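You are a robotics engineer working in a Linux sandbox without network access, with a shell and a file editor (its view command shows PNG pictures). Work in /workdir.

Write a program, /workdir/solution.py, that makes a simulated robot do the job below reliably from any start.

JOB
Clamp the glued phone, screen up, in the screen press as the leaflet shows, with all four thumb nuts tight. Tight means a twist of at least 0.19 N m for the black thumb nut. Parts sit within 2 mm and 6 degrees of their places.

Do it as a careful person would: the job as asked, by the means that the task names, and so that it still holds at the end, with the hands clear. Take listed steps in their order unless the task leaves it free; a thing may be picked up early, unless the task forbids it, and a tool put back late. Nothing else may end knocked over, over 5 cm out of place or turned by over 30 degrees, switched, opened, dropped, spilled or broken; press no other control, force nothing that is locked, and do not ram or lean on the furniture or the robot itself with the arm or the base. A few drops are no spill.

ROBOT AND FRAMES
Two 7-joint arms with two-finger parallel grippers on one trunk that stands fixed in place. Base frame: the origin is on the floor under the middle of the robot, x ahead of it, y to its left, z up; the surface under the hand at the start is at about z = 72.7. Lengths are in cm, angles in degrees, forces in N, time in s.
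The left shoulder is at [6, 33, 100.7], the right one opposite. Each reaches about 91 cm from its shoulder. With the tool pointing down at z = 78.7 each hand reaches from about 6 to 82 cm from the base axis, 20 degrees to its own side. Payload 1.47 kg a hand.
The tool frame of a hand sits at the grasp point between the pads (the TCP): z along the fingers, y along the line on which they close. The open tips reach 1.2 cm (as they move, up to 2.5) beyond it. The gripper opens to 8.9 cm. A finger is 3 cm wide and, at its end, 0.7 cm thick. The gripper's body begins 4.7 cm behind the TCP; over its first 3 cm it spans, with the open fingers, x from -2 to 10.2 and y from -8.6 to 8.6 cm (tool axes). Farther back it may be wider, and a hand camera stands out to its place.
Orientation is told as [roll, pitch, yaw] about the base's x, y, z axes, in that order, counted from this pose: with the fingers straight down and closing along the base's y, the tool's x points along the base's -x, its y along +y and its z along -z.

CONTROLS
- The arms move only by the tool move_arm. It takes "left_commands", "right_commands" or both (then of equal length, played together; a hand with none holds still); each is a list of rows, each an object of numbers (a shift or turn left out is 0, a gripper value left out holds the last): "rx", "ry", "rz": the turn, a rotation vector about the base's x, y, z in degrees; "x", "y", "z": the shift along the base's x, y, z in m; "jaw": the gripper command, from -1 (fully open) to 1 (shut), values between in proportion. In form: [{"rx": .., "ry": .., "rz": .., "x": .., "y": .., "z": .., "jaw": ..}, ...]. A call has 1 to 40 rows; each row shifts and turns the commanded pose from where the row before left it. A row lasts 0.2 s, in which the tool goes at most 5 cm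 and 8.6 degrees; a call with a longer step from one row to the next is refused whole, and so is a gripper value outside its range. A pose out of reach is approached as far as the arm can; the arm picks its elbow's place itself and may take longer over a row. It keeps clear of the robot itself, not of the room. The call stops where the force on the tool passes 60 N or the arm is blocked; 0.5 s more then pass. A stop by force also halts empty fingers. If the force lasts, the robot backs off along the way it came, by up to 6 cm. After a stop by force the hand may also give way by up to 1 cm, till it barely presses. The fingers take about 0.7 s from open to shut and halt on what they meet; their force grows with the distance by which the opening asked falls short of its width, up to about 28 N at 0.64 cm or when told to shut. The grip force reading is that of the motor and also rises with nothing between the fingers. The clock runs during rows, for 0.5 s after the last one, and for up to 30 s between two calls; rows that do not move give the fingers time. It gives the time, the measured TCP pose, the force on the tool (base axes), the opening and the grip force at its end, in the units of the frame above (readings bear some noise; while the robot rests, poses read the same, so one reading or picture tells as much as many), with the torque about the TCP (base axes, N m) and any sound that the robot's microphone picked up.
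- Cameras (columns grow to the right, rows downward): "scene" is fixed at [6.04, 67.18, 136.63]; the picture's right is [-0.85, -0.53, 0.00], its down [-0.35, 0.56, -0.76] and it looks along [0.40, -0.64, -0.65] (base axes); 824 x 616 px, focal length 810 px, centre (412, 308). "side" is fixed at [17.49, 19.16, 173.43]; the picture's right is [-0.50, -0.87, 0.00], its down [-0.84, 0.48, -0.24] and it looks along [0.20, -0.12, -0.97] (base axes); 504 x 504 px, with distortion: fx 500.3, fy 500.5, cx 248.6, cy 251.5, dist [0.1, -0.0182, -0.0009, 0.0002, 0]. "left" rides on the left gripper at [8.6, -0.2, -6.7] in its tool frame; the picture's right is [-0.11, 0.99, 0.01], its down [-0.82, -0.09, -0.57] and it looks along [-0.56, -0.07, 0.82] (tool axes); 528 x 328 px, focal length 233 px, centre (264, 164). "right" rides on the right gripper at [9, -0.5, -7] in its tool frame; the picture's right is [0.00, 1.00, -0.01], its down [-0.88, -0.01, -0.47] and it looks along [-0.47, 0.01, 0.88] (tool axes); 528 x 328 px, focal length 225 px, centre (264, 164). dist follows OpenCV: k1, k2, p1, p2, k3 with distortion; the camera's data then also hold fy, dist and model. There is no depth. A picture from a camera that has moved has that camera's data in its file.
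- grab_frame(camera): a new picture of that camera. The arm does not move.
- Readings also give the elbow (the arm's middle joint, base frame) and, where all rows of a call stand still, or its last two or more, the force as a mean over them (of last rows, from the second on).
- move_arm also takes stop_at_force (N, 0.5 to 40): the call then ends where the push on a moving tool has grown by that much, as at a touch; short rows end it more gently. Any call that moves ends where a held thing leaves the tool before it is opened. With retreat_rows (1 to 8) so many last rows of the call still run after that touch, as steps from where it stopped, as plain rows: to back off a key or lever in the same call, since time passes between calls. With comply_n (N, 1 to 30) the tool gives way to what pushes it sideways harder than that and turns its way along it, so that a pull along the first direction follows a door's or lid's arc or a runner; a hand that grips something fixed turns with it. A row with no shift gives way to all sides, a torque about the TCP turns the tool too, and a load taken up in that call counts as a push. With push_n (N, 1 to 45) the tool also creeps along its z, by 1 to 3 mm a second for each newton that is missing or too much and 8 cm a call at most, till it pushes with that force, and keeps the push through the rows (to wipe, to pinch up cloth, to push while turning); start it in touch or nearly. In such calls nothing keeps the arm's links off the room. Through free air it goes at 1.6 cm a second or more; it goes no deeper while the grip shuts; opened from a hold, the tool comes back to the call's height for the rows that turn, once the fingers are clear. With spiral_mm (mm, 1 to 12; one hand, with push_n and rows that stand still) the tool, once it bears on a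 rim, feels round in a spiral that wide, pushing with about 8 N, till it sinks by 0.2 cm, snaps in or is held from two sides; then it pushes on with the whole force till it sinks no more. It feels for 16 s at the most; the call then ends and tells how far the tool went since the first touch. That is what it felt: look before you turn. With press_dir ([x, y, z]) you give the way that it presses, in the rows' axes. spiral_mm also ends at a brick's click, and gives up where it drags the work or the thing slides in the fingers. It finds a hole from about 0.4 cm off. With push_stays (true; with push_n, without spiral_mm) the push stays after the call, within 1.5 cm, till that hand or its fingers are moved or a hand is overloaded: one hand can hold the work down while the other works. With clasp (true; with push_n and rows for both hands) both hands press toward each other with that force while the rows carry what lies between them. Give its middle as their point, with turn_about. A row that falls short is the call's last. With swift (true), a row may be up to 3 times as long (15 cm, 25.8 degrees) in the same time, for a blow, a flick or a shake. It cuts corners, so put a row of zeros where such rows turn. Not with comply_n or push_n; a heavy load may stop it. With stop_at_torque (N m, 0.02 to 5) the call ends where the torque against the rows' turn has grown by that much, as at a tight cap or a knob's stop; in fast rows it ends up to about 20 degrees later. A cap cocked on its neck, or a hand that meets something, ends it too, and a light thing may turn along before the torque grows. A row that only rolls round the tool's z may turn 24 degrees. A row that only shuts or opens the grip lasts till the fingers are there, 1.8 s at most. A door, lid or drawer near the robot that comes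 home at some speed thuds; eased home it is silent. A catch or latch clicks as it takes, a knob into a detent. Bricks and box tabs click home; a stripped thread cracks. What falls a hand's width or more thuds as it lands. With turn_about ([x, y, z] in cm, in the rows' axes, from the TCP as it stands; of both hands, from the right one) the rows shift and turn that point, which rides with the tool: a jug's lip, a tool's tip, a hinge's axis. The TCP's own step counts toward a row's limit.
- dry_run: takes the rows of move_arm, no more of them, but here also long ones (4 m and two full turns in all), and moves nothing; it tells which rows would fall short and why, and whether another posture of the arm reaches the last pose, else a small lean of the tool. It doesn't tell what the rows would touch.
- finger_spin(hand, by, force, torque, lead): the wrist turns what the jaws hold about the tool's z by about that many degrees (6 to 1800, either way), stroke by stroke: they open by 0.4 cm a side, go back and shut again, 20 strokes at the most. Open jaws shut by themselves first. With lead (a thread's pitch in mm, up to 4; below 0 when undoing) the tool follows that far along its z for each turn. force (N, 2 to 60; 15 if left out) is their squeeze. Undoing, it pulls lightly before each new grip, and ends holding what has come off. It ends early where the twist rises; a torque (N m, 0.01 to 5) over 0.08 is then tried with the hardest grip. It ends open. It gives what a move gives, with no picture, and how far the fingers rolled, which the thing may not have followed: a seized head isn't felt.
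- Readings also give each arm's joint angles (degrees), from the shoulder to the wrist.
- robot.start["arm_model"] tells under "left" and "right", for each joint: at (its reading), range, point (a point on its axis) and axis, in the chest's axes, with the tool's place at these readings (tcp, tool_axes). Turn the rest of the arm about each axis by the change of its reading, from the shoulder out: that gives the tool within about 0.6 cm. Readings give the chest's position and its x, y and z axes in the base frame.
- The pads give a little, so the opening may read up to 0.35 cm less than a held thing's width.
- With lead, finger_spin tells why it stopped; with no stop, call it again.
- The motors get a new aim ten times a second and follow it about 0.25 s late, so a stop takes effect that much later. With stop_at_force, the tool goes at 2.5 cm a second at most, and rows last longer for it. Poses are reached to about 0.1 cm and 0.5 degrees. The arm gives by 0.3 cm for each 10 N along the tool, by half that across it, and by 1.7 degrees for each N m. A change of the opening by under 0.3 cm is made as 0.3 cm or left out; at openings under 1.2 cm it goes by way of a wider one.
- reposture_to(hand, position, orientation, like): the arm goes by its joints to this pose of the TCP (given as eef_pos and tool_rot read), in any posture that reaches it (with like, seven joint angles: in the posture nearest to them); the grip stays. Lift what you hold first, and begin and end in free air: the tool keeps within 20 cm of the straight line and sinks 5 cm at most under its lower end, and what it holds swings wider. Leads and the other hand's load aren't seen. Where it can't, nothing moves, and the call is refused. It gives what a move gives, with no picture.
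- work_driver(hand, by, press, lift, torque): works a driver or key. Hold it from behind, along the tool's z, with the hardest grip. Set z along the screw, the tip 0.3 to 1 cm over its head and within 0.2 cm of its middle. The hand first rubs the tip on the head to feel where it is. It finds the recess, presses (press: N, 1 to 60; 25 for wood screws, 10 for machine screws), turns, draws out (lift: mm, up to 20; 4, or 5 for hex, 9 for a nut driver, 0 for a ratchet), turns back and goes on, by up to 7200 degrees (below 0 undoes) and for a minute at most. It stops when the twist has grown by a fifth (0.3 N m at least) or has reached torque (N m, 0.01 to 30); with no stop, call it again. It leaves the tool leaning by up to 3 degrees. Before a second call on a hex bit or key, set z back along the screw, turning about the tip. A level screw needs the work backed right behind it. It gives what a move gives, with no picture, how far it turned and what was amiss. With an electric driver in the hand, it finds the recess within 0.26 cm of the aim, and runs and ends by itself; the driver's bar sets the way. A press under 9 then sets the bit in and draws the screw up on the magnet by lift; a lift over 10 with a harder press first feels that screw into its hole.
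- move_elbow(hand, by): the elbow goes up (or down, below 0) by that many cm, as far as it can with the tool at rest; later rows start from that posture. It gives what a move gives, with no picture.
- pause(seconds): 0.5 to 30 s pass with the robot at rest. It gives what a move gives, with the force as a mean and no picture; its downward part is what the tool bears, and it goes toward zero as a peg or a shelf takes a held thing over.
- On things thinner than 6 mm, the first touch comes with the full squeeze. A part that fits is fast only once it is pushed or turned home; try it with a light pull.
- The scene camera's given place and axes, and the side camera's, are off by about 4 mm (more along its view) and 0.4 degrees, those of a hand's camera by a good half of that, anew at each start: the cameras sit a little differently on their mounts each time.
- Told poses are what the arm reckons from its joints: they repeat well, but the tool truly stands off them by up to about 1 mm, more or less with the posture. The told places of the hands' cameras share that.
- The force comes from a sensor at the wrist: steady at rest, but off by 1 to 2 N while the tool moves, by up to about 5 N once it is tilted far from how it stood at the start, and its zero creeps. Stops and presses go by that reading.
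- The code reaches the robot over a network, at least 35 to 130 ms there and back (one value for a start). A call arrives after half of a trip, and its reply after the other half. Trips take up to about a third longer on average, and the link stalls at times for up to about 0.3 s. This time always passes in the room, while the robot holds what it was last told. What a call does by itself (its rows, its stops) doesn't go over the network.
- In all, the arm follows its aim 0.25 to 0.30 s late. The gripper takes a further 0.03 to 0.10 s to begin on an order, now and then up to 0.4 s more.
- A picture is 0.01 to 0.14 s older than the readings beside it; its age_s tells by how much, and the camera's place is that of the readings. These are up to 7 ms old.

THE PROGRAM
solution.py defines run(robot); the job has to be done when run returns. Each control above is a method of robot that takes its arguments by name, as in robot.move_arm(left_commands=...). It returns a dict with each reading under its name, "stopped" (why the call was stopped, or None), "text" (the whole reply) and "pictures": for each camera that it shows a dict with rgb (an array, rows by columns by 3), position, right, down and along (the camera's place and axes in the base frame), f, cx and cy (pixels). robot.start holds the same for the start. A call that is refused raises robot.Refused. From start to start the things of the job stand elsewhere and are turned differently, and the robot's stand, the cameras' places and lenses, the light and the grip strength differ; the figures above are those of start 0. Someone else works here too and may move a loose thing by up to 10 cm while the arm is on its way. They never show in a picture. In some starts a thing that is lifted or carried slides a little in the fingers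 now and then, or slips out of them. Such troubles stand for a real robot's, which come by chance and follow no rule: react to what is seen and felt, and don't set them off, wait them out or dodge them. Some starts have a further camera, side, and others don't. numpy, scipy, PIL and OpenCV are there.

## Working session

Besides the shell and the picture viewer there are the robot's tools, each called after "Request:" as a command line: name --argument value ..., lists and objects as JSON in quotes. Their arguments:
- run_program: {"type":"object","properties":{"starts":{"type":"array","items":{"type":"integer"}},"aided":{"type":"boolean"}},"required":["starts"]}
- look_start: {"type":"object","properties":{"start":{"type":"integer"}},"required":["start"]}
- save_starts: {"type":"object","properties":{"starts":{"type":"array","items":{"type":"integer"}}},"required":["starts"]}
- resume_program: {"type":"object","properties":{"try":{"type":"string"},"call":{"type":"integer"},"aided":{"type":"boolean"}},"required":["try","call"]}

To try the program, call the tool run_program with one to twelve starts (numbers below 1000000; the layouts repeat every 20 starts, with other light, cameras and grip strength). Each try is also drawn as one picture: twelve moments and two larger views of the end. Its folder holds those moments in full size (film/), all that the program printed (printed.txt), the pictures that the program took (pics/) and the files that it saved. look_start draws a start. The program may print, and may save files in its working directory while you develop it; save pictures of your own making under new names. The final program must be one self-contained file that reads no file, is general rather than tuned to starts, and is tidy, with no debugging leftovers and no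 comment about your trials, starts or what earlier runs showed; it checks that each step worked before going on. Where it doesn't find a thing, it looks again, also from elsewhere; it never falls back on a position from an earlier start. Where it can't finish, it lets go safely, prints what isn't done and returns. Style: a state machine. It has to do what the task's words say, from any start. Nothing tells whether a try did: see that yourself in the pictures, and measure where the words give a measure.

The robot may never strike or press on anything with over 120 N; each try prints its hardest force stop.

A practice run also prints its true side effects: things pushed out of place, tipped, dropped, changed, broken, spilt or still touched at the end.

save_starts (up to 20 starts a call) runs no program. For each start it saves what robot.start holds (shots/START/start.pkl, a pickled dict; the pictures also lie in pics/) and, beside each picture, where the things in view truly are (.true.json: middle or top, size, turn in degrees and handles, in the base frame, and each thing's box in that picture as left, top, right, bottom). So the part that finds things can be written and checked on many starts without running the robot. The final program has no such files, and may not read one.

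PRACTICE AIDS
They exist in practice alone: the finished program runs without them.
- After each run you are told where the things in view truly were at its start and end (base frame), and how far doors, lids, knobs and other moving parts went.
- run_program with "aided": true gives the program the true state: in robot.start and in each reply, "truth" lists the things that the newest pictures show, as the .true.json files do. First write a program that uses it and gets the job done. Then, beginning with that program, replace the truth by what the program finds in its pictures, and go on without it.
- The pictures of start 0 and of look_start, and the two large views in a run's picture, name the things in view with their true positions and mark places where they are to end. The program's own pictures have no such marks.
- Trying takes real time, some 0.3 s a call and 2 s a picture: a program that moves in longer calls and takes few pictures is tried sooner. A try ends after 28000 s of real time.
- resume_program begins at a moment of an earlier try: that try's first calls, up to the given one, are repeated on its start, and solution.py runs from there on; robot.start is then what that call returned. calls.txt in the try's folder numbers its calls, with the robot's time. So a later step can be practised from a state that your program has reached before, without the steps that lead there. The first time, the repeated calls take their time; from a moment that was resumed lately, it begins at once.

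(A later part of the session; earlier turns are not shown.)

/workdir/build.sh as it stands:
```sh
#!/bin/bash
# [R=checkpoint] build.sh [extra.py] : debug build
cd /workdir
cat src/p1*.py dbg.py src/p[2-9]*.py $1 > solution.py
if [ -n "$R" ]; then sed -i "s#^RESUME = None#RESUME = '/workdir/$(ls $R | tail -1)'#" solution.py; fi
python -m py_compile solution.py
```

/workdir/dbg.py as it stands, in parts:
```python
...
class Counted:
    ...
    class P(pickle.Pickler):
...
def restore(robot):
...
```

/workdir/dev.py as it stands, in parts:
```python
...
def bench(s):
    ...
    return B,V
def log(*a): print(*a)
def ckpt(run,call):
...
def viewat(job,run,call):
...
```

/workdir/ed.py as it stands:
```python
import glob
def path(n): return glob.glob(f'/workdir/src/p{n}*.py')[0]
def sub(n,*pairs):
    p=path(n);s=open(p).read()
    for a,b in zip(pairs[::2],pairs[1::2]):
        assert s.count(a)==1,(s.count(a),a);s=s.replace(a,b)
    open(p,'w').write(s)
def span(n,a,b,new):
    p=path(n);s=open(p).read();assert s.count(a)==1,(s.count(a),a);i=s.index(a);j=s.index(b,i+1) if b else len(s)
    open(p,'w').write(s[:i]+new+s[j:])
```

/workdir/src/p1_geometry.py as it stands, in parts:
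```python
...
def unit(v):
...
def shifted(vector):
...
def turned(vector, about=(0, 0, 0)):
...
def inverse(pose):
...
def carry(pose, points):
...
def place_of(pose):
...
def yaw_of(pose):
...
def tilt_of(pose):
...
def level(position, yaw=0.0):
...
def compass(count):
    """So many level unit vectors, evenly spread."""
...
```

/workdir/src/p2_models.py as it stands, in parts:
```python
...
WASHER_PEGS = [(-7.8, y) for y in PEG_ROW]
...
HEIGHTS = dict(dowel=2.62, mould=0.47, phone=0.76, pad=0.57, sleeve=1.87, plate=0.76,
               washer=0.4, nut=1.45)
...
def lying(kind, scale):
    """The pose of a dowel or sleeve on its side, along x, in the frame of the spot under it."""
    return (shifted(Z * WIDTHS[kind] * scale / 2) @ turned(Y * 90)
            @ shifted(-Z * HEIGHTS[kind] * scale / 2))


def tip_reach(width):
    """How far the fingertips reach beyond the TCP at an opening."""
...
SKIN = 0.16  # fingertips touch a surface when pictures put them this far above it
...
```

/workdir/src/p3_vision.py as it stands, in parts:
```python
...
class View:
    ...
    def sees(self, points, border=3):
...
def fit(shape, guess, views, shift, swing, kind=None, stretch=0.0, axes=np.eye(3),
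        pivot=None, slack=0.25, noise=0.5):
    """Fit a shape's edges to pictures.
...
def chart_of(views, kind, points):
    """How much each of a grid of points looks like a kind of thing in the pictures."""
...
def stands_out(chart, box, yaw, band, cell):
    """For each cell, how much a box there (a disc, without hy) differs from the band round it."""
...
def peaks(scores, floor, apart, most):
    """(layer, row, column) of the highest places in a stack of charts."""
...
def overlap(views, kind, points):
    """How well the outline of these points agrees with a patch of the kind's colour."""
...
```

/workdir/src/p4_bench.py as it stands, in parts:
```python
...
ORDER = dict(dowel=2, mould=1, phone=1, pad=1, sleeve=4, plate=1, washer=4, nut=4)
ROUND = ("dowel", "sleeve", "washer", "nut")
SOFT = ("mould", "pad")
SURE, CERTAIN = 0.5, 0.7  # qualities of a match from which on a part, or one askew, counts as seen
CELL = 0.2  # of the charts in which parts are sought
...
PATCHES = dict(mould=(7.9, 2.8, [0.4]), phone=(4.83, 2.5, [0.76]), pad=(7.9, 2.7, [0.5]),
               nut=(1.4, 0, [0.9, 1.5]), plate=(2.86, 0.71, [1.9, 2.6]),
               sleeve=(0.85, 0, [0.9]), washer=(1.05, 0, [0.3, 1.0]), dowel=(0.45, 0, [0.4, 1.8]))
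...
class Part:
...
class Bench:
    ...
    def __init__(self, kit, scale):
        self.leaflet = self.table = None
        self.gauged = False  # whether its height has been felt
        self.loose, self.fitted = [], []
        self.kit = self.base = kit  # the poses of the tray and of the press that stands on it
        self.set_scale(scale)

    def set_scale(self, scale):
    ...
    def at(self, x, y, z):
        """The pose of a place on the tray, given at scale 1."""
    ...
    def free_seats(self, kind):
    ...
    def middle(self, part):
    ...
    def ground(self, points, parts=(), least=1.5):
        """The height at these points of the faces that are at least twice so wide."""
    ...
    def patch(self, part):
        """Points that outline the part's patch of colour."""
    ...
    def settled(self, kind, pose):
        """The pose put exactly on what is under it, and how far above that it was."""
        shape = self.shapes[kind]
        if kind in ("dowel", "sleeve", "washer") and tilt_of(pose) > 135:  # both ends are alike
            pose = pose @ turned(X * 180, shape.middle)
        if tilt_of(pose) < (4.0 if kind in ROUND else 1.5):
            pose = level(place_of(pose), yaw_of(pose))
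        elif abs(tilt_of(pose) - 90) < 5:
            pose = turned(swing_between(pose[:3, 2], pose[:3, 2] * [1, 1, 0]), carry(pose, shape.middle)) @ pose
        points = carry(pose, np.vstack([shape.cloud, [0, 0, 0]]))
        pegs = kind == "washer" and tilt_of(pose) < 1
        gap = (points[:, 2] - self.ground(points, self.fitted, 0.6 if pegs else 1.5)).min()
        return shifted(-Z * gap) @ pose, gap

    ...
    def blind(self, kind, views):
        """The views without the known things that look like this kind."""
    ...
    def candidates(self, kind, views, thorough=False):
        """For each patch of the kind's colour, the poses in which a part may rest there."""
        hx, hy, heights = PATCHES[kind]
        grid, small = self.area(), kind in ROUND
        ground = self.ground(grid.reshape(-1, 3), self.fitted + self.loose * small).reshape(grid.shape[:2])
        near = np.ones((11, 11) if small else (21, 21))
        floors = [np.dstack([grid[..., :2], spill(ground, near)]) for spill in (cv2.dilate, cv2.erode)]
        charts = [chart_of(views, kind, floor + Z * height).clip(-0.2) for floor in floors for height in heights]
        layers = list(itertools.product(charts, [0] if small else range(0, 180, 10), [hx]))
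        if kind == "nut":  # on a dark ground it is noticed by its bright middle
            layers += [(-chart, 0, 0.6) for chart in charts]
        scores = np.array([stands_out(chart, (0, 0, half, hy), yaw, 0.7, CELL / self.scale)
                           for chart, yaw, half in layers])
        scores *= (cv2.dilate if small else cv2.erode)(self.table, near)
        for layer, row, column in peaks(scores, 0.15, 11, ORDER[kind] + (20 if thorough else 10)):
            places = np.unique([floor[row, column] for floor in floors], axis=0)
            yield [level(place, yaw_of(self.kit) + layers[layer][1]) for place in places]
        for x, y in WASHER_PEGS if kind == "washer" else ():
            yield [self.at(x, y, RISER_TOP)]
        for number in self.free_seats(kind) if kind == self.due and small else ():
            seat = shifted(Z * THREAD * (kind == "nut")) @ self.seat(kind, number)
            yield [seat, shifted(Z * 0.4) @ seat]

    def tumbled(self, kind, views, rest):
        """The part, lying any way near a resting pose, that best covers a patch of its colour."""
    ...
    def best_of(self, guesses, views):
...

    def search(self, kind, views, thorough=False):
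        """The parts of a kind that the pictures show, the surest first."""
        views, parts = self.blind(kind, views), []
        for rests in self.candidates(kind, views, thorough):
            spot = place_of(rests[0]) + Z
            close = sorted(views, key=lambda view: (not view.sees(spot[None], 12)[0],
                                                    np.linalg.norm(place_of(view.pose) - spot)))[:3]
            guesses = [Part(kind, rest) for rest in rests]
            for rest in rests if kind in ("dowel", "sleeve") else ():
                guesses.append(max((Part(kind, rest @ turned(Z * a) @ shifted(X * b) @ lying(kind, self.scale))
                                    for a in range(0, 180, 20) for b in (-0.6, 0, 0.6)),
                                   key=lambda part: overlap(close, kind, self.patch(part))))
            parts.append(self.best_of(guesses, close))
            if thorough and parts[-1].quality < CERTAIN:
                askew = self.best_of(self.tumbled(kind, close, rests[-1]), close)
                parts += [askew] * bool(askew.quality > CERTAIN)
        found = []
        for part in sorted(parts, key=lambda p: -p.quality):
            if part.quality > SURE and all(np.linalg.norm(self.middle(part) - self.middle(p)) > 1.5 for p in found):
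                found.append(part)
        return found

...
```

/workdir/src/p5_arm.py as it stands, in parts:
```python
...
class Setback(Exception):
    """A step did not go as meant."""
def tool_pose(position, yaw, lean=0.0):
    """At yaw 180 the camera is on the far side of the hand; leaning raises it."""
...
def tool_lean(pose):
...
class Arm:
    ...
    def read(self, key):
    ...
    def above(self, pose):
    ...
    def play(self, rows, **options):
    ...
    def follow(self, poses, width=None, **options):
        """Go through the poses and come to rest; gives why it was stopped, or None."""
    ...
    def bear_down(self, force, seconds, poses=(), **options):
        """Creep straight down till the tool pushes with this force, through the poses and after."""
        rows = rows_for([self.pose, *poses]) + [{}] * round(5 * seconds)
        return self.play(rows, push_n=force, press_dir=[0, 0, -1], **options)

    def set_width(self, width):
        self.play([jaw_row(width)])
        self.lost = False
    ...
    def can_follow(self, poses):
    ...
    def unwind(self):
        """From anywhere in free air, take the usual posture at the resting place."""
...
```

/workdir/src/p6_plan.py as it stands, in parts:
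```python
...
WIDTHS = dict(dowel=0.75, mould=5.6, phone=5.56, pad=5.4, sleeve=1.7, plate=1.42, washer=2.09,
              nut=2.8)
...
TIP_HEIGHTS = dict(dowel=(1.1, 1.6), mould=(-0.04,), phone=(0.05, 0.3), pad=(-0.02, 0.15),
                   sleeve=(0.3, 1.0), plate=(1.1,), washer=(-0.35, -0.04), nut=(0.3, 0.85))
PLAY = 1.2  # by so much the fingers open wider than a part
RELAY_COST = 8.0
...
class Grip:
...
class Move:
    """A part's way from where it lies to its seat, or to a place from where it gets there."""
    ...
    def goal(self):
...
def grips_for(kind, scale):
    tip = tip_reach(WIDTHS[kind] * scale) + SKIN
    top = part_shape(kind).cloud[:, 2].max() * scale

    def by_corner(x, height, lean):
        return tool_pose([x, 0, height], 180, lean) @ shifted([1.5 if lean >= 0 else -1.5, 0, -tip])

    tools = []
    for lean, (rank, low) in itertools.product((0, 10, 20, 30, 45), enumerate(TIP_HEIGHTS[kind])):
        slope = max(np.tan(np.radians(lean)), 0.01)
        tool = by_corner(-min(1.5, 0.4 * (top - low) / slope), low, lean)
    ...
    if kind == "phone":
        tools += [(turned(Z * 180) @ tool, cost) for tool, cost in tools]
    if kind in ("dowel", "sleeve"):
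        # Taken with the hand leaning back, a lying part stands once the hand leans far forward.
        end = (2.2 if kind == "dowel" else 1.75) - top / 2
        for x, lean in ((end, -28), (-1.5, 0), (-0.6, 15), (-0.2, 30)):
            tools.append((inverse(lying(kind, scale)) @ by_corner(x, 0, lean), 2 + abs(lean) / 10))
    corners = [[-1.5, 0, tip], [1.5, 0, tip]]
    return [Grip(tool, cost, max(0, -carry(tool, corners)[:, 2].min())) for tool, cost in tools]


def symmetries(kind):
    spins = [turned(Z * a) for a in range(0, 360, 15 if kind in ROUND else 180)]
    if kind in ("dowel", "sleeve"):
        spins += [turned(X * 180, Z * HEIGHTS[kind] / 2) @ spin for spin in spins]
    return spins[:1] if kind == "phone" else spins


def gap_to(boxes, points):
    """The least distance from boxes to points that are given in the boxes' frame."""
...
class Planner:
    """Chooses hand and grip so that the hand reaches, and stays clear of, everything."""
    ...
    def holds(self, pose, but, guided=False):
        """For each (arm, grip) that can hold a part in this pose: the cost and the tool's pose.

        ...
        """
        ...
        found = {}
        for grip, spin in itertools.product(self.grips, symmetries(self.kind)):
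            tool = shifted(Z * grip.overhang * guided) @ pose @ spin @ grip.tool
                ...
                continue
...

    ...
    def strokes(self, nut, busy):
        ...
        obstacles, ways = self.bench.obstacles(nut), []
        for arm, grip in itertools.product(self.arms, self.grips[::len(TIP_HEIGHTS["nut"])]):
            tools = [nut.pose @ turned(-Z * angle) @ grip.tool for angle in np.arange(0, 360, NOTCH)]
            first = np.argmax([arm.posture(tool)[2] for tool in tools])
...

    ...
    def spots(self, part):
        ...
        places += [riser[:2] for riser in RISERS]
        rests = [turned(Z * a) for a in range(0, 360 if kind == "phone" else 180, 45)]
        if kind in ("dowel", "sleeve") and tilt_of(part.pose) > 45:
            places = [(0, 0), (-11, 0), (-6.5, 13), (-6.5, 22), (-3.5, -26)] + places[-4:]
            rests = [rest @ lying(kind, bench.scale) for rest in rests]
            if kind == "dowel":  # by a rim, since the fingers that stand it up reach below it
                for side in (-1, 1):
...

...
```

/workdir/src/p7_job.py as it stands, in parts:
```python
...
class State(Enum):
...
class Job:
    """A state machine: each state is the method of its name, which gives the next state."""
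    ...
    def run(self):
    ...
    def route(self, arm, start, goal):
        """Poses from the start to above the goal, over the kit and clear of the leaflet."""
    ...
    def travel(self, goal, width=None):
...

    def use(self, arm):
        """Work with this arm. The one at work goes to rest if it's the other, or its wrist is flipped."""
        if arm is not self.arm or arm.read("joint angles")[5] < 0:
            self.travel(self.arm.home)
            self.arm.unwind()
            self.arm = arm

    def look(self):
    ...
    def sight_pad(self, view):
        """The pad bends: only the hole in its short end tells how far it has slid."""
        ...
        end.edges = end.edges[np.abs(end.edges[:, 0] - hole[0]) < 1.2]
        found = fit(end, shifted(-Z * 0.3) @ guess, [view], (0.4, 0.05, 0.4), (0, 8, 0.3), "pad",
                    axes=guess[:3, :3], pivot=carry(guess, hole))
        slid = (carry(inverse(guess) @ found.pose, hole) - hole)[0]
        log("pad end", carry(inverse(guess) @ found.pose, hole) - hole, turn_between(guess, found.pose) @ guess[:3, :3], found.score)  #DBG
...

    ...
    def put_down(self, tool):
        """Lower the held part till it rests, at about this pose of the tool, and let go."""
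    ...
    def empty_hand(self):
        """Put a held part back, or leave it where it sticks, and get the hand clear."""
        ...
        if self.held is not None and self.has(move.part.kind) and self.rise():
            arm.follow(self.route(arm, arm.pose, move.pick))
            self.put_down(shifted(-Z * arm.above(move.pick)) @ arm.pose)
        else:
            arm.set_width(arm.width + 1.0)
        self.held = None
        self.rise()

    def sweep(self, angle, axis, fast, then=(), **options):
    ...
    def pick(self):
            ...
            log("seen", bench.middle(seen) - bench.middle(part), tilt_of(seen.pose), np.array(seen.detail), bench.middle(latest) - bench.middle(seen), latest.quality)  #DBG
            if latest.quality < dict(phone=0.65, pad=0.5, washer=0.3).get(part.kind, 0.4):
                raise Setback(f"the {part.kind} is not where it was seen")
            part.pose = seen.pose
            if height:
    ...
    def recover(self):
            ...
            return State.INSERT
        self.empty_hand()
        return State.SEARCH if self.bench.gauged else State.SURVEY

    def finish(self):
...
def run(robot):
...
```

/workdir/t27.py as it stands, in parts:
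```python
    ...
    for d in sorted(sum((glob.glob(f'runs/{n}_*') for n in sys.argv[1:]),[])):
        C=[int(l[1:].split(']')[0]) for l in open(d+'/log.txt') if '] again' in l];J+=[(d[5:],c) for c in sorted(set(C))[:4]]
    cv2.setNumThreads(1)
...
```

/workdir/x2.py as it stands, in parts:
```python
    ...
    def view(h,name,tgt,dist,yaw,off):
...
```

```bash
cd /workdir && cat tmp/t27.txt; cp -r src src_bak6 && cat > e45.py <<'E'
from ed import *
sub(2,'''"""The pose of a dowel or sleeve on its side, along x, in the frame of the spot under it."""
    return (shifted(Z * WIDTHS[kind] * scale / 2) @ turned(Y * 90)
            @ shifted(-Z * HEIGHTS[kind] * scale / 2))
''','''"""The pose of a round part on its side, along x, in the frame of the spot under it."""
    return (shifted(Z * WIDTHS[kind] * scale / 2) @ turned(Y * 90)
            @ shifted(-Z * HEIGHTS[kind] * scale / 2))


def overturned(kind, scale):
    """The same for a round part that is upside down."""
    return turned(X * 180, Z * HEIGHTS[kind] * scale / 2)
''')
sub(6,'''    if kind in ("dowel", "sleeve"):
        # Taken with the hand leaning back, a lying part stands once the hand leans far forward.
        end = (2.2 if kind == "dowel" else 1.75) - top / 2
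        for x, lean in ((end, -28), (-1.5, 0), (-0.6, 15), (-0.2, 30)):
            tools.append((inverse(lying(kind, scale)) @ by_corner(x, 0, lean), 2 + abs(lean) / 10))
''','''    # Taken with the hand leaning back, a fallen part makes a quarter turn as it leans far forward.
    for fallen, end in TURNING_GRIPS.get(kind, ()):
        for x, lean in ((end, -28), (-1.5, 0), (-0.6, 15), (-0.2, 30)):
            tools.append((inverse(fallen(kind, scale)) @ by_corner(x, 0, lean), 2 + abs(lean) / 10))
''','''PLAY = 1.2''','''# For each way in which a part may fall, how far beyond its middle that corner goes to turn it.
TURNING_GRIPS = dict(dowel=[(lying, 0.89)], sleeve=[(lying, 0.82)], washer=[(lying, 1.2)],
                     nut=[(lying, 1.95), (overturned, 1.25)])
PLAY = 1.2''','''def symmetries(kind):
    spins = [turned(Z * a) for a in range(0, 360, 15 if kind in ROUND else 180)]
    if kind in ("dowel", "sleeve"):
        spins += [turned(X * 180, Z * HEIGHTS[kind] / 2) @ spin for spin in spins]
''','''def symmetries(kind, scale):
    spins = [turned(Z * a) for a in range(0, 360, 15 if kind in ROUND else 180)]
    if kind in REVERSIBLE:
        spins += [overturned(kind, scale) @ spin for spin in spins]
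''','symmetries(self.kind))','symmetries(self.kind, self.bench.scale))',
'''        for arm, grip in itertools.product(self.arms, self.grips[::len(TIP_HEIGHTS["nut"])]):
''','''        grips = [grip for grip in self.grips if grip.upright][::len(TIP_HEIGHTS["nut"])]
        for arm, grip in itertools.product(self.arms, grips):
''','''    for lean, (rank, low) in itertools.product((0, 10, 20, 30, 45), enumerate(TIP_HEIGHTS[kind])):
''','''    leans = (0, 10, 20, 30) + (45,) * (kind != "pad")
    for lean, (rank, low) in itertools.product(leans, enumerate(TIP_HEIGHTS[kind])):
''','''        if kind in ("dowel", "sleeve") and tilt_of(part.pose) > 45:
            places = [(0, 0), (-11, 0), (-6.5, 13), (-6.5, 22), (-3.5, -26)] + places[-4:]
            rests = [rest @ lying(kind, bench.scale) for rest in rests]
''','''        if kind in ROUND and tilt_of(part.pose) > 45:
            places = [(0, 0), (-11, 0), (-6.5, 13), (-6.5, 22), (-3.5, -26)] + places[-4:]
            rests = [rest @ lying(kind, bench.scale) for rest in rests]
            if kind == "nut":
                rests += [np.eye(4), overturned(kind, bench.scale)]
''','''range(0, 360 if kind == "phone" else 180, 45)''','''range(0, 360 if kind in ("phone", "nut") else 180, 45)''')
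sub(4,'''SOFT = (''','''REVERSIBLE = ("dowel", "sleeve", "washer")  # both ends are alike
SOFT = (''','''        if kind in ("dowel", "sleeve", "washer") and tilt_of(pose) > 135:  # both ends are alike
            pose = pose @ turned(X * 180, shape.middle)
        if tilt_of(pose) < (4.0 if kind in ROUND else 1.5):
            pose = level(place_of(pose), yaw_of(pose))
''','''        if kind in REVERSIBLE and tilt_of(pose) > 135:
            pose = pose @ overturned(kind, self.scale)
        if tilt_of(pose) < (4.0 if kind in ROUND else 1.5):
            pose = level(place_of(pose), yaw_of(pose))
        elif tilt_of(pose) > 175:
            pose = level(place_of(pose)) @ turned(X * 180)
''')
# pad
sub(7,'''        found = fit(end, shifted(-Z * 0.3) @ guess, [view], (0.4, 0.05, 0.4), (0, 8, 0.3), "pad",
                    axes=guess[:3, :3], pivot=carry(guess, hole))
''','''        drooping = guess @ turned(np.cross(Z, unit(hole)) * 11, hole)
        found = max((fit(end, shifted(Z * rise) @ drooping, [view], (0.4, 0.05, 0.3), (0, 5, 0.3), "pad",
                         axes=guess[:3, :3], pivot=carry(guess, hole + Z * rise)) for rise in (0.2, 0.7)),
                    key=lambda found: found.score)
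''')
E
python e45.py && ./build.sh && cat > t46.py <<'E'
# pad sight regression
from dev import *
import dev,re
for d in sorted(glob.glob('runs/04[01]_*')+glob.glob('runs/039_*')):
    r=d[5:]
    for l in open(d+'/log.txt'):
        if 'pad end' in l:
            c=int(l[1:].split(']')[0]);job=ckpt(r,c);job.bench.set_scale(job.bench.scale)
            if job.held is None: print(r,c,'none');continue
            v=viewat(job,r,c);print(r,c,'sign',np.sign(job.held[0,0]),re.sub(' +',' ',l.strip()[14:]),end=' => ')
            try: job.sight_pad(v)
            except Setback as e: print('   ',e)
E
python t46.py | sed 's/  */ /g'
```

```text
039_start100 224 sign 1.0 [-0.13 -0.01 0.49] [0. 8.39 0.02] 0.844 => pad end [-0.13 -0.01 0.49] [-0. 8.8 0.02] 0.8496674791898512
039_start100 227 sign 1.0 [-0.12 -0.02 0.53] [-0. 7.48 -0.03] 0.814 => pad end [-0.13 -0.02 0.53] [ 0. 7.82 -0.01] 0.8265922264453327
039_start101 325 sign 1.0 [-0.08 -0.02 0.52] [-0. 14.36 -0.12] 0.987 => pad end [-0.09 -0.02 0.53] [ 0.01 14.39 -0.12] 0.9860403560625258
039_start101 328 sign 1.0 [-0.11 -0.03 0.5 ] [ 0. 15.28 -0.14] 0.978 => pad end [-0.11 -0.03 0.51] [ 0.01 15.42 -0.13] 0.98179859168989
039_start102 223 sign 1.0 [-0.18 0.02 0.48] [-0. 11.16 0.11] 0.858 => pad end [-0.18 0.02 0.49] [-0.01 11.44 0.1 ] 0.8503126551961141
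039_start102 226 sign 1.0 [-0.18 0.05 0.5 ] [-0. 10.61 0.06] 0.882 => pad end [-0.18 0.05 0.51] [-0.01 11.19 0.07] 0.8751130801185679
039_start103 195 sign 1.0 [-0.05 -0.01 0.32] [0. 9.57 0.08] 0.938 => pad end [-0.05 -0.01 0.33] [-0.01 9.92 0.08] 0.9340621388488418
039_start103 198 sign 1.0 [-0.05 -0.01 0.35] [0. 9.27 0.16] 0.89 => pad end [-0.06 -0.02 0.35] [-0.02 9.98 0.16] 0.9020428761361065
039_start104 225 sign 1.0 [-0.27 0.04 0.4 ] [ 0. 14.58 0.04] 0.937 => pad end [-0.27 0.04 0.41] [-0. 14.61 0.04] 0.9329394724737746
039_start104 228 sign 1.0 [-0.28 0. 0.37] [ 0. 14.16 0.12] 0.821 => pad end [-0.27 0. 0.37] [-0.01 14.17 0.12] 0.8250769144791441
039_start105 354 sign 1.0 [-0.14 0.03 0.72] [ 0. 11.65 0.08] 0.989 => pad end [-0.14 0.03 0.72] [-0.01 12.2 0.08] 0.9875793130639093
039_start105 357 sign 1.0 [-0.07 0.04 0.72] [0. 9.13 0.07] 0.968 => pad end [-0.13 0.04 0.71] [-0.01 12.52 0.07] 0.9494121103531344
039_start106 299 sign 1.0 [-0.23 -0.04 0.31] [-0. 10.78 0.24] 0.782 => pad end [-0.26 -0.05 0.28] [-0. 15.01 0.04] 0.7993073845744113
039_start106 302 sign 1.0 [-0.26 0. 0.17] [ 0. 15.7 0.09] 0.856 => pad end [-0.26 0. 0.17] [-0.01 15.59 0.08] 0.8596775749709484
039_start108 231 sign 1.0 [-0.06 -0.05 0.62] [ 0. 11.67 -0.01] 0.984 => pad end [-0.06 -0.05 0.62] [ 0. 11.83 -0.01] 0.9818805225524633
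039_start108 234 sign 1.0 [-0.08 -0.04 0.59] [ 0. 11.9 -0.03] 0.996 => pad end [-0.08 -0.04 0.6 ] [ 0. 12.02 -0.03] 0.9959775021304339
039_start109 208 sign 1.0 [-0.15 -0.03 0.26] [ 0. 12.4 -0.17] 0.931 => pad end [-0.15 -0.03 0.27] [ 0.02 12.56 -0.17] 0.9276610657737432
039_start109 211 sign 1.0 [-0.15 -0.03 0.3 ] [-0. 12.49 -0.15] 0.924 => pad end [-0.15 -0.03 0.3 ] [ 0.01 12.63 -0.15] 0.9248658019569089
039_start114 233 sign 1.0 [-0.15 -0.03 0.25] [ 0. 12.03 -0.14] 1.0 => pad end [-0.15 -0.03 0.25] [ 0.01 12.15 -0.14] 0.9999666118937084
039_start114 236 sign 1.0 [-0.16 -0.05 0.26] [-0. 12.15 -0.1 ] 0.979 => pad end [-0.17 -0.05 0.26] [ 0.01 12.38 -0.1 ] 0.9792750187447041
039_start117 241 sign 1.0 [-0.21 -0.07 0.28] [ 0. 12.25 -0.08] 0.96 => pad end [-0.21 -0.07 0.29] [ 0.01 12.39 -0.07] 0.9589493509282813
039_start117 244 sign 1.0 [-0.15 -0.03 0.25] [ 0. 12.23 -0.03] 0.985 => pad end [-0.15 -0.03 0.25] [ 0. 12.45 -0.03] 0.9849595567460703
041_start120 219 sign 1.0 [-0.07 -0.03 0.38] [-0. 12.74 -0.15] 0.95 => pad end [-0.06 -0.03 0.39] [ 0.01 12.59 -0.15] 0.9601177573013049
041_start120 222 sign 1.0 [-0.08 -0.03 0.41] [ 0. 9.89 -0.03] 0.87 => pad end [-0.09 -0.03 0.41] [ 0.01 10.81 -0.06] 0.9050394070479229
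041_start121 343 sign 1.0 [-0.25 0.02 0.81] [-0. 11.06 -0.01] 0.857 => pad end [-0.26 0.02 0.8 ] [ 0. 12.01 -0.02] 0.855694449328352
041_start121 346 sign 1.0 [-0.4 0. 0.85] [ 0. 10.29 -0.06] 0.472 => pad end [-0.25 0. 0.82] [-0. 13.62 0.03] 0.9487192366114905
041_start121 349 sign 1.0 [-0.27 -0.01 0.8 ] [-0. 12.11 -0.08] 0.946 => pad end [-0.28 -0.01 0.79] [ 0.01 12.71 -0.09] 0.942861324880704
041_start121 352 sign 1.0 [-0.4 -0.01 0.86] [ 0. 9.25 -0.01] 0.462 => pad end [-0.27 -0.01 0.8 ] [-0. 14.34 0.01] 0.9738841815987107
041_start121 389 sign 1.0 [-0.17 0.05 0.49] [ 0. 14.06 -0.01] 0.941 => pad end [-0.18 0.05 0.5 ] [ 0. 14.41 -0.02] 0.9395422490412783
041_start121 392 sign 1.0 [-0.2 0.03 0.46] [-0. 15.57 0.08] 0.955 => pad end [-0.2 0.03 0.47] [-0.01 15.41 0.08] 0.9556785006611358
041_start124 221 sign 1.0 [-0.16 -0.01 0.41] [-0. 15.15 -0.12] 0.933 => pad end [-0.16 -0.01 0.42] [ 0.01 15.06 -0.1 ] 0.9150457818238653
041_start124 224 sign 1.0 [-0.15 0.01 0.44] [ 0. 12.36 -0.01] 0.906 => pad end [-0.15 0.01 0.44] [ 0. 13.31 -0.04] 0.9175535643812258
041_start128 283 sign 1.0 [-0.13 -0.01 0.45] [ 0. 11.38 -0.01] 0.934 => pad end [-0.13 -0.01 0.45] [ 0. 11.64 -0.01] 0.9350827572545238
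041_start128 286 sign 1.0 [-0.13 -0.01 0.5 ] [ 0. 12.43 0.02] 0.971 => pad end [-0.13 -0.01 0.5 ] [-0. 12.65 0.03] 0.9714484971696319
041_start130 224 sign 1.0 [-0.22 -0.05 0.42] [ 0. 16.47 0.05] 0.942 => pad end [-0.22 -0.05 0.41] [-0.01 16.63 0.06] 0.9421531305794191
041_start130 227 sign 1.0 [-0.12 -0.02 0.55] [ 0. 4.55 -0.02] 0.947 => pad end [-0.18 -0.02 0.52] [ 0. 10.2 -0.02] 0.9581844975085765
041_start132 270 sign 1.0 [-0.08 -0.02 0.43] [0. 9.49 0.04] 0.927 => pad end [-0.09 -0.02 0.43] [-0.01 10.34 0.06] 0.9341269181219897
041_start132 273 sign 1.0 [-0.09 0.04 0.46] [-0. 9.93 0.03] 0.919 => pad end [-0.09 0.04 0.46] [-0. 10.24 0.02] 0.8990250133552508
041_start133 224 sign 1.0 [-0.17 -0.04 0.31] [ 0. 10.68 -0.11] 0.901 => pad end [-0.17 -0.04 0.31] [ 0.01 11.59 -0.11] 0.884154496538588
041_start133 227 sign 1.0 [-0.14 -0.04 0.33] [-0. 12.72 -0.08] 0.934 => pad end [-0.14 -0.03 0.33] [ 0.01 12.71 -0.07] 0.9348291662680629
041_start134 276 sign 1.0 [-0.17 0.01 0.28] [ 0. 12.95 -0.07] 0.884 => pad end [-0.16 0.01 0.28] [ 0.01 12.94 -0.06] 0.8823697134385052
041_start134 279 sign 1.0 [-0.17 -0.01 0.26] [-0. 12.9 -0.1] 0.903 => pad end [-0.17 -0.01 0.26] [ 0.01 13.11 -0.11] 0.9010006256554965
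041_start136 206 sign 1.0 [-0.14 -0.04 0.29] [ 0. 12. -0.26] 0.925 => pad end [-0.14 -0.04 0.29] [ 0.03 12.18 -0.27] 0.9226509620052067
041_start136 209 sign 1.0 [-0.13 -0.02 0.3 ] [ 0. 11.08 -0.07] 0.957 => pad end [-0.13 -0.02 0.3 ] [ 0.01 11.3 -0.07] 0.9603011416460848
041_start138 193 sign 1.0 [-0.23 -0.02 -0.01] [ 0. 11.64 0.14] 0.889 => pad end [-0.26 -0.02 -0.03] [-0.01 15.49 0.15] 0.8951974076409961
041_start138 196 sign 1.0 [-0.24 -0. -0.01] [ 0. 12.57 0.17] 0.801 => pad end [-0.23 -0. -0.04] [-0.02 16.6 0.18] 0.8534223375869884
041_start139 227 sign 1.0 [-0.55 -0.01 1.47] [ 0. -3.2 -0. ] 0.4 => pad end [-0.12 -0.01 1.3 ] [-0. 12.91 0.03] 0.9636363960437367
041_start139 230 sign 1.0 [-0.62 0.01 1.36] [-0. 5.08 0.01] 0.395 => pad end [-0.11 0.01 1.31] [-0.01 12.8 0.07] 0.9790449245449305
041_start139 268 sign 1.0 [-0.23 -0.03 0.7 ] [-0. 14.42 0.09] 0.979 => pad end [-0.23 -0.03 0.71] [-0.01 14.62 0.09] 0.9805839753365145
041_start139 271 sign 1.0 [-0.22 -0.01 0.76] [ 0. 14.66 0.12] 0.933 => pad end [-0.23 -0.01 0.77] [-0.01 14.74 0.12] 0.9360146580638378
```

```bash
cd /workdir && cat tmp/t27.txt; grep -B2 -A1 "left the tool" runs/03[4-9]*/log.txt runs/04*/log.txt | sed 's/runs\///; s/log.txt//; s/  */ /g' | cut -c1-130 | grep -v "^--" | awk 'NR<=60'; cat runs/0[34]*/log.txt | grep "stop:" | sed 's/.*hand): //; s/[-0-9.]\+/N/g' | cut -c1-70 | sort | uniq -c | sort -rn | head
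```

```text
034_start4/-[173] down [-0.05 -0.01 0. ]
034_start4/-[174] grip 0.087 22.3 [-0.1 0.4 2.3]
034_start4/:[175] stop: stopped in row 5 (left hand): the held thing left the tool; the commanded pose is now the measured one
034_start4/-[175] SETBACK the phone did not come up 
034_start4/-[442] down [-0.01 -0.09 0.04]
034_start4/-[443] grip -0.093 22.0 [-0.6 -0.3 2.2]
034_start4/:[444] stop: stopped in row 5 (right hand): the held thing left the tool; the commanded pose is now the measured one
034_start4/-[444] SETBACK the washer did not come up 
034_start4/-[554] press [-0. -0.02 0. ] [ 0.4 -0.2 -0.02] 0.873 613
034_start4/-[559] entry [ 0. -0.01 1.96] [0.22 0.02 0. ] depth 2.011 [0.3 0.1 3.1] 995.8
034_start4/:[561] stop: stopped in row 3 (left hand): the held thing left the tool; the commanded pose is now the measured one
034_start4/-[561] spiral [-0.07 0.36 0.88] [ 0.45 0.57 -0. ] depth 2.011 [0.4 0. 0.5] 998.9
034_start5/-[531] grip -0.118 27.9 [-0.5 -0.3 0. ]
034_start5/-[532] STATE INSERT 983.5 23:37:29
034_start5/:[533] stop: stopped in row 8 (right hand): the held thing left the tool; the commanded pose is now the measured one
034_start5/-[533] short [ 58.25 -25.07 84.58] [ 66.73 -13.09 84.63] [-0.08 -0.31 25.15] [ 5.6 19.6 3.2 112.6 -1.3 48. 17.9]
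034_start5/:[533] SETBACK stopped in row 8 (right hand): the held thing left the tool; the commanded pose is now the measured one 
034_start5/-[533] STATE RECOVER 985.9 23:37:32
034_start5/-[561] grip -0.088 27.8 [-1.3 -0.2 2.6]
034_start5/-[562] STATE INSERT 1040.1 23:38:14
034_start5/:[563] stop: stopped in row 13 (right hand): the held thing left the tool; the commanded pose is now the measured one
034_start5/-[563] short [ 66.72 -13.06 84.67] [ 66.73 -13.09 84.63] [ 0.07 0.12 -0.05] [ 38.6 43.4 -28.9 79.7 21.9 62.4 -10.6]
034_start5/:[563] SETBACK stopped in row 13 (right hand): the held thing left the tool; the commanded pose is now the measured one
034_start5/-[563] STATE RECOVER 1043.2 23:38:18
034_start7/-[110] grip 0.006 28.3 [-0.2 0.7 0.3]
034_start7/-[111] STATE INSERT 232.8 23:21:16
034_start7/:[112] stop: stopped in row 28 (left hand): the held thing left the tool; the commanded pose is now the measured one
034_start7/-[112] short [49.61 4.47 86.18] [49.76 4.43 86.25] [-0.33 0.13 -0.18] [-16.6 18.3 50.2 123.2 -17. 36.9 -11.6]
034_start7/:[112] SETBACK stopped in row 28 (left hand): the held thing left the tool; the commanded pose is now the measured one 
034_start7/-[112] STATE RECOVER 238.8 23:21:22
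036_start107/-[202] down [-0.02 0.05 -0.02] False
036_start107/-[203] grip 0.049 22.4 [-0.7 0.5 1.8]
036_start107/:[204] stop: stopped in row 6 (left hand): the held thing left the tool; the commanded pose is now the measured one
036_start107/-[204] SETBACK the phone did not come up 
036_start109/-[576] grip -0.088 22.3 [-0.3 -0.8 1.7]
036_start109/-[577] STATE INSERT 1112.7 02:09:50
036_start109/:[578] stop: stopped in row 6 (right hand): the held thing left the tool; the commanded pose is now the measured one
036_start109/-[578] short [ 47.79 -13.45 84.62] [47.68 -8.2 84.61] [ 0.07 0.12 20.43] [ 3. 9. 22.5 128.4 -5.2 43.3 24. ]
036_start109/:[578] SETBACK stopped in row 6 (right hand): the held thing left the tool; the commanded pose is now the measured on
036_start109/-[578] STATE RECOVER 1114.4 02:09:53
039_start105/-[134] down [ 0. -0.01 0.25] True
039_start105/-[136] grip -0.061 26.5 [1.3 0.1 0.7]
039_start105/:[137] stop: stopped in row 5 (right hand): the held thing left the tool; the commanded pose is now the measured one
039_start105/-[137] SETBACK the dowel did not come up 
041_start120/-[405] held [0.03 0. 0.05] [-0.05 -0. 0. ] 0.963 [-0.06 -0. 0.15] [-0.09 -1.35 0. ] 0.969
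041_start120/-[405] press [ 0.01 -0. 0. ] [-0.11 0.21 0.01] 0.946 822
041_start120/:[414] stop: stopped in row 2 (right hand): the held thing left the tool; the commanded pose is now the measured one
041_start120/-[414] entry [-0.03 0.02 2.51] [ 0.05 -0.09 0. ] depth 1.966 [ 0.3 0.1 -0.1] 743.1
041_start121/-[192] grip 0.049 22.7 [-0.1 -0.2 0. ]
041_start121/-[193] STATE SET_ASIDE 341.6 04:03:26
041_start121/:[194] stop: stopped in row 9 (left hand): the held thing left the tool; the commanded pose is now the measured one
041_start121/-[194] short [71.72 14.77 86.38] [71.72 7.08 86.28] [ -0.17 -0.34 -135.64] [ 0. 53.4 28.9 59.3 -23.7 72.7 -23.3]
041_start121/:[194] SETBACK stopped in row 9 (left hand): the held thing left the tool; the commanded pose is now the measured one
041_start121/-[194] STATE RECOVER 343.9 04:03:29
041_start121/-[262] down [ 0.01 -0.06 -0. ] False
041_start121/-[263] grip 0.089 22.5 [-0.3 0. 0.6]
041_start121/:[264] stop: stopped in row 6 (left hand): the held thing left the tool; the commanded pose is now the measured one
041_start121/-[264] SETBACK the phone did not come up 
041_start124/-[399] grip -0.128 27.5 [0.2 0.4 0.6]
041_start124/-[400] STATE INSERT 724.3 04:15:38
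    538 the force on the tool changed by as much as was asked; the commanded p
    110 the torque grew by the amount asked; the commanded pose is now the mea
     85 it sank and bears again, or is held from two sides; the commanded pose
     13 the held thing left the tool; the commanded pose is now the measured o
     11 the arm was blocked; the commanded pose is now the measured one
      7 the arm was blocked (forearm on something outside); the commanded pose
      5 the force on the tool passed its limit at N N (the readings are from a
      1 the arm was blocked (hand on something outside); the commanded pose is
      1 [N]   stop: the grip shut on nothing
```

```bash
cd /workdir && cat > e46.py <<'E'
from ed import *
sub(5,'''        return self.play(rows, push_n=force, press_dir=[0, 0, -1], **options)
''','''        self.play(rows, push_n=force, press_dir=[0, 0, -1], **options)
        if self.lost:
            raise Setback("the part has left the fingers")
''')
sub(7,'''    def use(self, arm):
        """Work with this arm. The one at work goes to rest if it's the other, or its wrist is flipped."""
        if arm is not self.arm or arm.read("joint angles")[5] < 0:
            self.travel(self.arm.home)
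            self.arm.unwind()
            self.arm = arm
''','''    def rest(self):
        """Take the hand as near to its resting place as it gets, and unwind the arm from there."""
        stopped = self.arm.follow(self.route(self.arm, self.arm.pose, self.arm.home))
        if self.arm.above(self.bench.kit) < 17:
            raise Setback(stopped or "the hand fell short")
        self.arm.unwind()

    def use(self, arm):
        """Work with this arm. The one at work rests if it's the other, or its wrist is flipped."""
        if arm is not self.arm or arm.read("joint angles")[5] < 0:
            self.rest()
            self.arm = arm
''','''            arm.follow(self.route(arm, arm.pose, move.pick))
            self.put_down(shifted(-Z * arm.above(move.pick)) @ arm.pose)
        else:
            arm.set_width(arm.width + 1.0)
        self.held = None
''','''            arm.follow(self.route(arm, arm.pose, move.pick))
            if not arm.lost:
                self.put_down(shifted(-Z * arm.above(move.pick)) @ arm.pose)
        else:
            arm.set_width(arm.width + 1.0)
        self.held = None
''','''        self.empty_hand()
        return State.SEARCH if''','''        self.empty_hand()
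        self.rest()
        return State.SEARCH if''','''        self.empty_hand()
        self.travel(self.arm.home)
''','''        self.empty_hand()
        self.rest()
''','''.get(part.kind, 0.4):
''','''.get(part.kind, 0.4):
                bench.doubted.append(part)
''')
sub(4,'''        self.loose, self.fitted = [], []
''','''        self.loose, self.fitted = [], []
        self.doubted = []  # parts that a closer look did not bear out
''')
span(4,'''        charts = [chart_of(views, kind, floor + Z * height).clip''','''        for x, y in WASHER_PEGS if kind''','''        charts = [chart_of(views, kind, floor + Z * height).clip(-0.2) for floor in floors for height in heights]
        stacks = [list(itertools.product(charts, [0] if small else range(0, 180, 10), [hx]))]
        if kind == "nut":  # on a dark ground it is noticed by its bright middle
            stacks[0] += [(-chart, 0, 0.6) for chart in charts]
        if small and thorough:  # on its side it makes a narrower, higher patch
            stacks.append([(chart_of(views, kind, floor + Z * 1.7 * hx), 0, 0.6 * hx) for floor in floors])
        for layers, spare in zip(stacks, (20 if thorough else 10, 10)):
            scores = np.array([stands_out(chart, (0, 0, half, hy), yaw, 0.7, CELL / self.scale)
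                               for chart, yaw, half in layers])
            scores *= (cv2.dilate if small else cv2.erode)(self.table, near)
            for layer, row, column in peaks(scores, 0.15, 11, ORDER[kind] + spare):
                places = np.unique([floor[row, column] for floor in floors], axis=0)
                yield [level(place, yaw_of(self.kit) + layers[layer][1]) for place in places]
''')
span(4,'''    def search(self, kind''',None,'''    def guesses(self, kind, views, rest, thorough):
        """A part in each of the ways in which it is likely to rest at a place."""
        yield Part(kind, rest)
        if kind == "nut":
            yield Part(kind, rest @ overturned(kind, self.scale))
        if kind in (ROUND if thorough else ("dowel", "sleeve")):
            yield max((Part(kind, rest @ turned(Z * a) @ shifted(X * b) @ lying(kind, self.scale))
                       for a in range(0, 180 if kind in REVERSIBLE else 360, 20) for b in (-0.6, 0, 0.6)),
                      key=lambda part: overlap(views, kind, self.patch(part)))

    def among(self, part, others, reach=1.2):
        """Whether one of the others is at the part's place, seen from above."""
        return any(np.linalg.norm((self.middle(part) - self.middle(other))[:2]) < reach for other in others)

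    def search(self, kind, views, thorough=False):
        """The parts of a kind that the pictures show, the surest first."""
        views, parts, places = self.blind(kind, views), [], []
        for rests in self.candidates(kind, views, thorough):
            spot = place_of(rests[0]) + Z
            close = sorted(views, key=lambda view: (not view.sees(spot[None], 12)[0],
                                                    np.linalg.norm(place_of(view.pose) - spot)))[:3]
            guesses = [guess for rest in rests for guess in self.guesses(kind, close, rest, thorough)]
            parts.append(self.best_of(guesses, close))
            places.append((rests[-1], close))
        certain = [part for part in parts if part.quality > CERTAIN]
        for rest, close in places * thorough:
            if not self.among(Part(kind, rest), certain):
                askew = self.best_of(self.tumbled(kind, close, rest), close)
                parts += [askew] * bool(askew.quality > CERTAIN)
        found = []
        for part in sorted(parts, key=lambda part: -part.quality):
            if part.quality > SURE and not self.among(part, found, 1.4):
                found.append(part)
        return found

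    def take_stock(self, views):
        """Find all the parts that are still loose; one that is due may lie any way."""
        self.loose = []
        for kind in filter(self.free_seats, PATCHES):
            alike = (kind, "dowel") if kind == self.due else ROUND
            fitted = [part for part in self.fitted if part.kind in alike]
            wanted = len(self.free_seats(kind))
            for thorough in (False, True):
                found = [part for part in self.search(kind, views, thorough) if not self.among(part, fitted)]
                trusted = [part for part in found if not self.among(part, self.doubted)]
                log("stock", kind, *[f"{self.middle(p)} t{tilt_of(p.pose):.0f} q{p.quality:.2f}" for p in found])  #DBG
                if kind != self.due or len(trusted) >= wanted:
                    break
            self.loose += sorted(found, key=lambda part: part not in trusted)[:wanted]


''')
E
python e46.py; cat >> dbg.py <<'E'
def resume(robot):
    job, state = restore(robot)
    job.bench.set_scale(job.bench.scale); vars(job.bench).setdefault('doubted', [])
    fresh = Job(robot)
    for k, v in vars(fresh).items(): vars(job).setdefault(k, v)
    for a, b in zip(job.arms, fresh.arms):
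        for k, v in vars(b).items(): vars(a).setdefault(k, v)
    job.state = state
    job.run()
E
echo "Bench.doubted=[]" >> dev.py; ./build.sh; cat tmp/t27.txt; pgrep -f t27 | wc -l; cat x_tmp.py
```

```text
3

_choose = Job.choose
def choose(self):
    return State.END if self.bench.due == STOP_AT else _choose(self)
Job.choose = choose
STOP_AT = "mould"
```

```bash
cd /workdir && cat > x_fall.py <<'E'


# test only: lay one nut on its side, one upside down and a washer on edge
def test_grips(kind, scale):
    tip = tip_reach(WIDTHS[kind] * scale) + SKIN
    def by_corner(x, height, lean):
        return tool_pose([x, 0, height], 180, lean) @ shifted([1.5 if lean >= 0 else -1.5, 0, -tip])
    if kind == "washer":
        return [Grip(by_corner(1.55, -0.65, -28), 0, 0)]
    return [Grip(by_corner(1.3, 0.2, -28), 0, 0), Grip(inverse(turned(Z * 180) @ lying(kind, scale)) @ by_corner(1.95, 0, -28), 0, 0)]

def upset(self, kind, source, target, rng):
    bench = self.bench
    planner = Planner(bench, self.arms, kind)
    planner.grips = [g for g in planner.grips if not g.upright and g.cost > 4.7 and g.cost < 4.9 and kind == "nut"] + test_grips(kind, bench.scale)
    moves = []
    for part in [p for p in bench.loose if p.kind == kind and abs(tilt_of(p.pose) - source) < 5][::-1][:(1 if source else 4)]:
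        obstacles, cloud = bench.obstacles(part), bench.shapes[kind].cloud
        box = np.r_[bench.shapes[kind].middle, np.ptp(cloud, axis=0) / 2][None]
        H = planner.holds(part.pose, part)
        for _ in range(60 if H else 0):
            pose = bench.at(rng.uniform(-20, 4), rng.uniform(-26, 12), 0) @ turned(Z * rng.uniform(0, 360))
            pose[2, 3] = floor = bench.ground(place_of(pose)[None])[0]
            if np.ptp(bench.ground(place_of(pose) + compass(8) * 2)) > 0.01 or floor > bench.kit[2, 3] - 0.1: continue
            pose = pose @ target(kind, bench.scale)
            if gap_to(box, carry(inverse(pose), obstacles[obstacles[:, 2] > floor + 0.05])) < 1: continue
            for key, (cost, tool) in planner.holds(pose, part).items():
                if key in H: moves.append(Move(part, cost + H[key][0] + key[1].cost, *key, H[key][1], tool, None))
    for move in sorted(moves, key=lambda m: m.cost)[:8]:
        self.use(move.arm)
        poses = (self.route(move.arm, move.arm.pose, move.pick) + [move.pick] * 3 + self.route(move.arm, move.pick, move.place) + [move.place])
        if move.arm.can_follow(poses):
            self.move = move
            log("UPSET", kind, source, target.__name__, move.arm.name, move.cost, bench.middle(move.part), "to", bench.middle(Part(kind, move.goal)), move.goal[:3, 2], tool_lean(move.pick))
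            return True
    log("UPSET none", kind, source, len(moves))

STEPS = [("nut", 0, lying), ("nut", 90, overturned), ("nut", 0, lying), ("washer", 0, lying)]
LOOKS, GO_ON = [1, 0], False
_choose = Job.choose
def choose(self):
    while STEPS:
        if upset(self, *STEPS.pop(0), np.random.default_rng(len(STEPS) + int(self.bench.kit[0, 3] * 100))):
            return State.PICK
    if LOOKS:
        self.setbacks = LOOKS.pop(0)
        return State.SEARCH
    return _choose(self) if GO_ON else State.END
Job.choose = choose
E
./build.sh x_fall.py; cat > t47.py <<'E'
from dev import *
exec(open('x_fall.py').read())
for r in ('041_start120','041_start124','041_start132','041_start133'):
    job=ckpt(r,69);B=job.bench;B.set_scale(B.scale);Job.use=lambda s,a:None;Arm.can_follow=lambda s,p:True
    for st in STEPS:
        t=time.time()
        if upset(job,*st,np.random.default_rng(1)):
            B.loose.remove(job.move.part);B.loose.append(Part(st[0],job.move.goal))
    for p in B.loose[-3:]:
        if tilt_of(p.pose)>45:
            t=time.time();P=Planner(B,job.arms,p.kind);print(r,p.kind,tilt_of(p.pose),[min([m.cost for m in P.moves(p,k)],default=None) for k in range(3)],time.time()-t)
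E
timeout 550 python t47.py; cat tmp/t27.txt
```

```text
UPSET nut 0 lying right 1.8851009618046137 [ 46.86 -27.52  74.09] to [ 53.47 -23.81  74.76] [ 0.46 -0.89  0.  ] -28.0
UPSET none nut 90 0
UPSET nut 0 lying left 4.92184767090045 [31.21 -0.92 73.33] to [ 29.9  -15.3   74.01] [-0.88  0.48  0.  ] -28.0
UPSET none washer 0 0
041_start120 nut 90.0 [np.float64(6.027974663438391), np.float64(15.839304610093974), np.float64(23.841042334044428)] 3.143951177597046
041_start120 nut 90.0 [np.float64(6.012986468712157), np.float64(15.82431641536774), np.float64(23.82605413931819)] 3.1104655265808105
UPSET nut 0 lying right 8.651513062519943 [ 54.33 -33.43  73.7 ] to [ 48.58 -18.09  73.62] [-0.93  0.36 -0.  ] 62.000000000000014
UPSET none nut 90 0
UPSET nut 0 lying left 3.0469494856065165 [51.11 -3.95 73.7 ] to [46.75  0.83 73.62] [-0.93 -0.36  0.  ] -28.0
UPSET washer 0 lying right 5.599773482002071 [ 62.42 -29.26  73.96] to [ 55.27 -26.12  74.03] [ 0.25 -0.97  0.  ] -28.0
041_start124 nut 90.0 [np.float64(6.6008885828170145), np.float64(16.42510192839621), np.float64(24.427208294683986)] 2.579787492752075
041_start124 nut 90.0 [np.float64(5.9044912319533145), np.float64(17.099272361714593), np.float64(25.101378728002373)] 2.5778167247772217
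041_start124 washer 90.0 [np.float64(7.093121265631464), np.float64(18.986149731904845), np.float64(28.998382232269012)] 1.5680103302001953
UPSET nut 0 lying right 4.215488484122233 [46.02 -7.45 74.08] to [ 51.07 -31.57  74.73] [ 0.31 -0.95  0.  ] -28.0
UPSET none nut 90 0
UPSET nut 0 lying right 7.934318392518627 [ 46.01 -26.72  73.36] to [ 60.31 -24.46  74.73] [-0.9   0.44  0.  ] -28.0
UPSET none washer 0 0
041_start132 nut 90.0 [np.float64(5.892495483990235), np.float64(16.308540831889857), np.float64(24.308599055434385)] 2.587268352508545
041_start132 nut 90.0 [np.float64(7.083534875163208), np.float64(17.499580223062832), np.float64(25.49963844660736)] 2.566817283630371
UPSET nut 0 lying right 5.474897586215693 [ 32.54 -30.3   74.95] to [ 44.77 -26.46  75.58] [-0.7   0.71  0.  ] -23.477990883685624
UPSET none nut 90 0
UPSET nut 0 lying right 10.693517003721993 [ 51.35 -17.61  74.89] to [ 36.56 -31.48  75.58] [ 0.93  0.37 -0.  ] 62.000000000000014
UPSET washer 0 lying right 5.326949061235709 [ 39.06 -35.25  75.15] to [31.35 -5.33 74.45] [-0.8  0.6 -0. ] -28.0
041_start133 nut 90.0 [np.float64(6.054255169110778), np.float64(18.85728020841138), np.float64(28.864062218385975)] 2.1163506507873535
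041_start133 nut 90.0 [np.float64(7.532820972185718), np.float64(16.2871787125395), np.float64(26.29396072251409)] 2.152588129043579
041_start133 washer 90.00000000000001 [np.float64(6.922930432584621), np.float64(18.913063080343612), np.float64(28.966020341318156)] 1.783249855041504
mould 12 true [0.65 0.75 0.76 0.77 0.78 0.78] 0.785 false [0. 0. 0. 0. 0.]
phone 15 true [0.79 0.84 0.87 0.87 0.89 0.92] 0.95 false [0.38 0.39 0.41 0.49 0.5 ]
pad 17 true [0.56 0.73 0.81 0.82 0.82 0.82] 0.89 false [0.49 0.49 0.51 0.55 0.68]
nut 32 true [0.36 0.4  0.46 0.51 0.57 0.67] 0.82 false [0.22 0.22 0.25 0.28 0.31]
plate 22 true [0.68 0.76 0.78 0.78 0.8  0.8 ] 0.88 false [0.2  0.24 0.25 0.26 0.28]
sleeve 22 true [0.33 0.56 0.59 0.64 0.64 0.65] 0.7749999999999999 false [0. 0. 0. 0. 0.]
washer 28 true [0.16 0.21 0.25 0.46 0.53 0.59] 0.785 false [0.24 0.24 0.29 0.3  0.31]
dowel 12 true [0.68 0.68 0.74 0.78 0.83 0.84] 0.845 false [0.36 0.4  0.43 0.51 0.62]
041_start120 64 pad [51.03 30.7  74.42] t0 q0.94 | [64.86 25.91 72.9 ] t0 q0.51
041_start120 444 washer [44.16  5.17 77.52] t0 q0.25 | [41.82 -4.74 74.43] t0 q0.23
041_start120 524 washer [61.27 33.06 73.56] t0 q0.21 | [41.92 -4.33 77.52] t0 q0.16
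041_start120 544 nut [31.67 -1.84 73.59] t0 q0.36 | [48.32  0.46 78.59] t3 q0.18
041_start120 544 washer [57.8  -3.73 74.81] t0 q0.16 | [41.45 -4.69 73.37] t0 q0.13
041_start124 491 washer [63.56 -7.61 73.17] t0 q0.53 | [59.16 -5.8  74.43] t0 q0.22
041_start124 512 washer [63.52 -7.6  73.17] t0 q0.46 | [71.84  6.28 77.2 ] t0 q0.15
041_start125 67 dowel [ 73.72 -16.83  72.45] t90 q0.68 | [89.56  3.07 72.45] t90 q0.62
041_start130 67 pad [ 78.13 -18.17  72.95] t2 q0.56 | [62.   20.13 74.18] t0 q0.55
041_start136 64 pad [49.27 31.32 74.14] t3 q0.73 | [62.01  3.54 73.35] t6 q0.68
041_start136 64 sleeve [43.95 38.75 73.15] t0 q0.33 | 
041_start136 64 dowel [31.88 22.01 74.25] t0 q0.92 | [59.41 32.8  73.34] t90 q0.51
041_start138 65 nut [ 25.74 -37.81  75.09] t6 q0.46 | [52.86  0.02 76.09] t0 q0.16
041_start138 705 nut [ 25.76 -38.    74.57] t9 q0.40 | 
041_start138 746 nut [ 25.56 -37.98  74.68] t19 q0.51 | [56.21 -4.13 76.59] t2 q0.15
32 24.83063815534115
```

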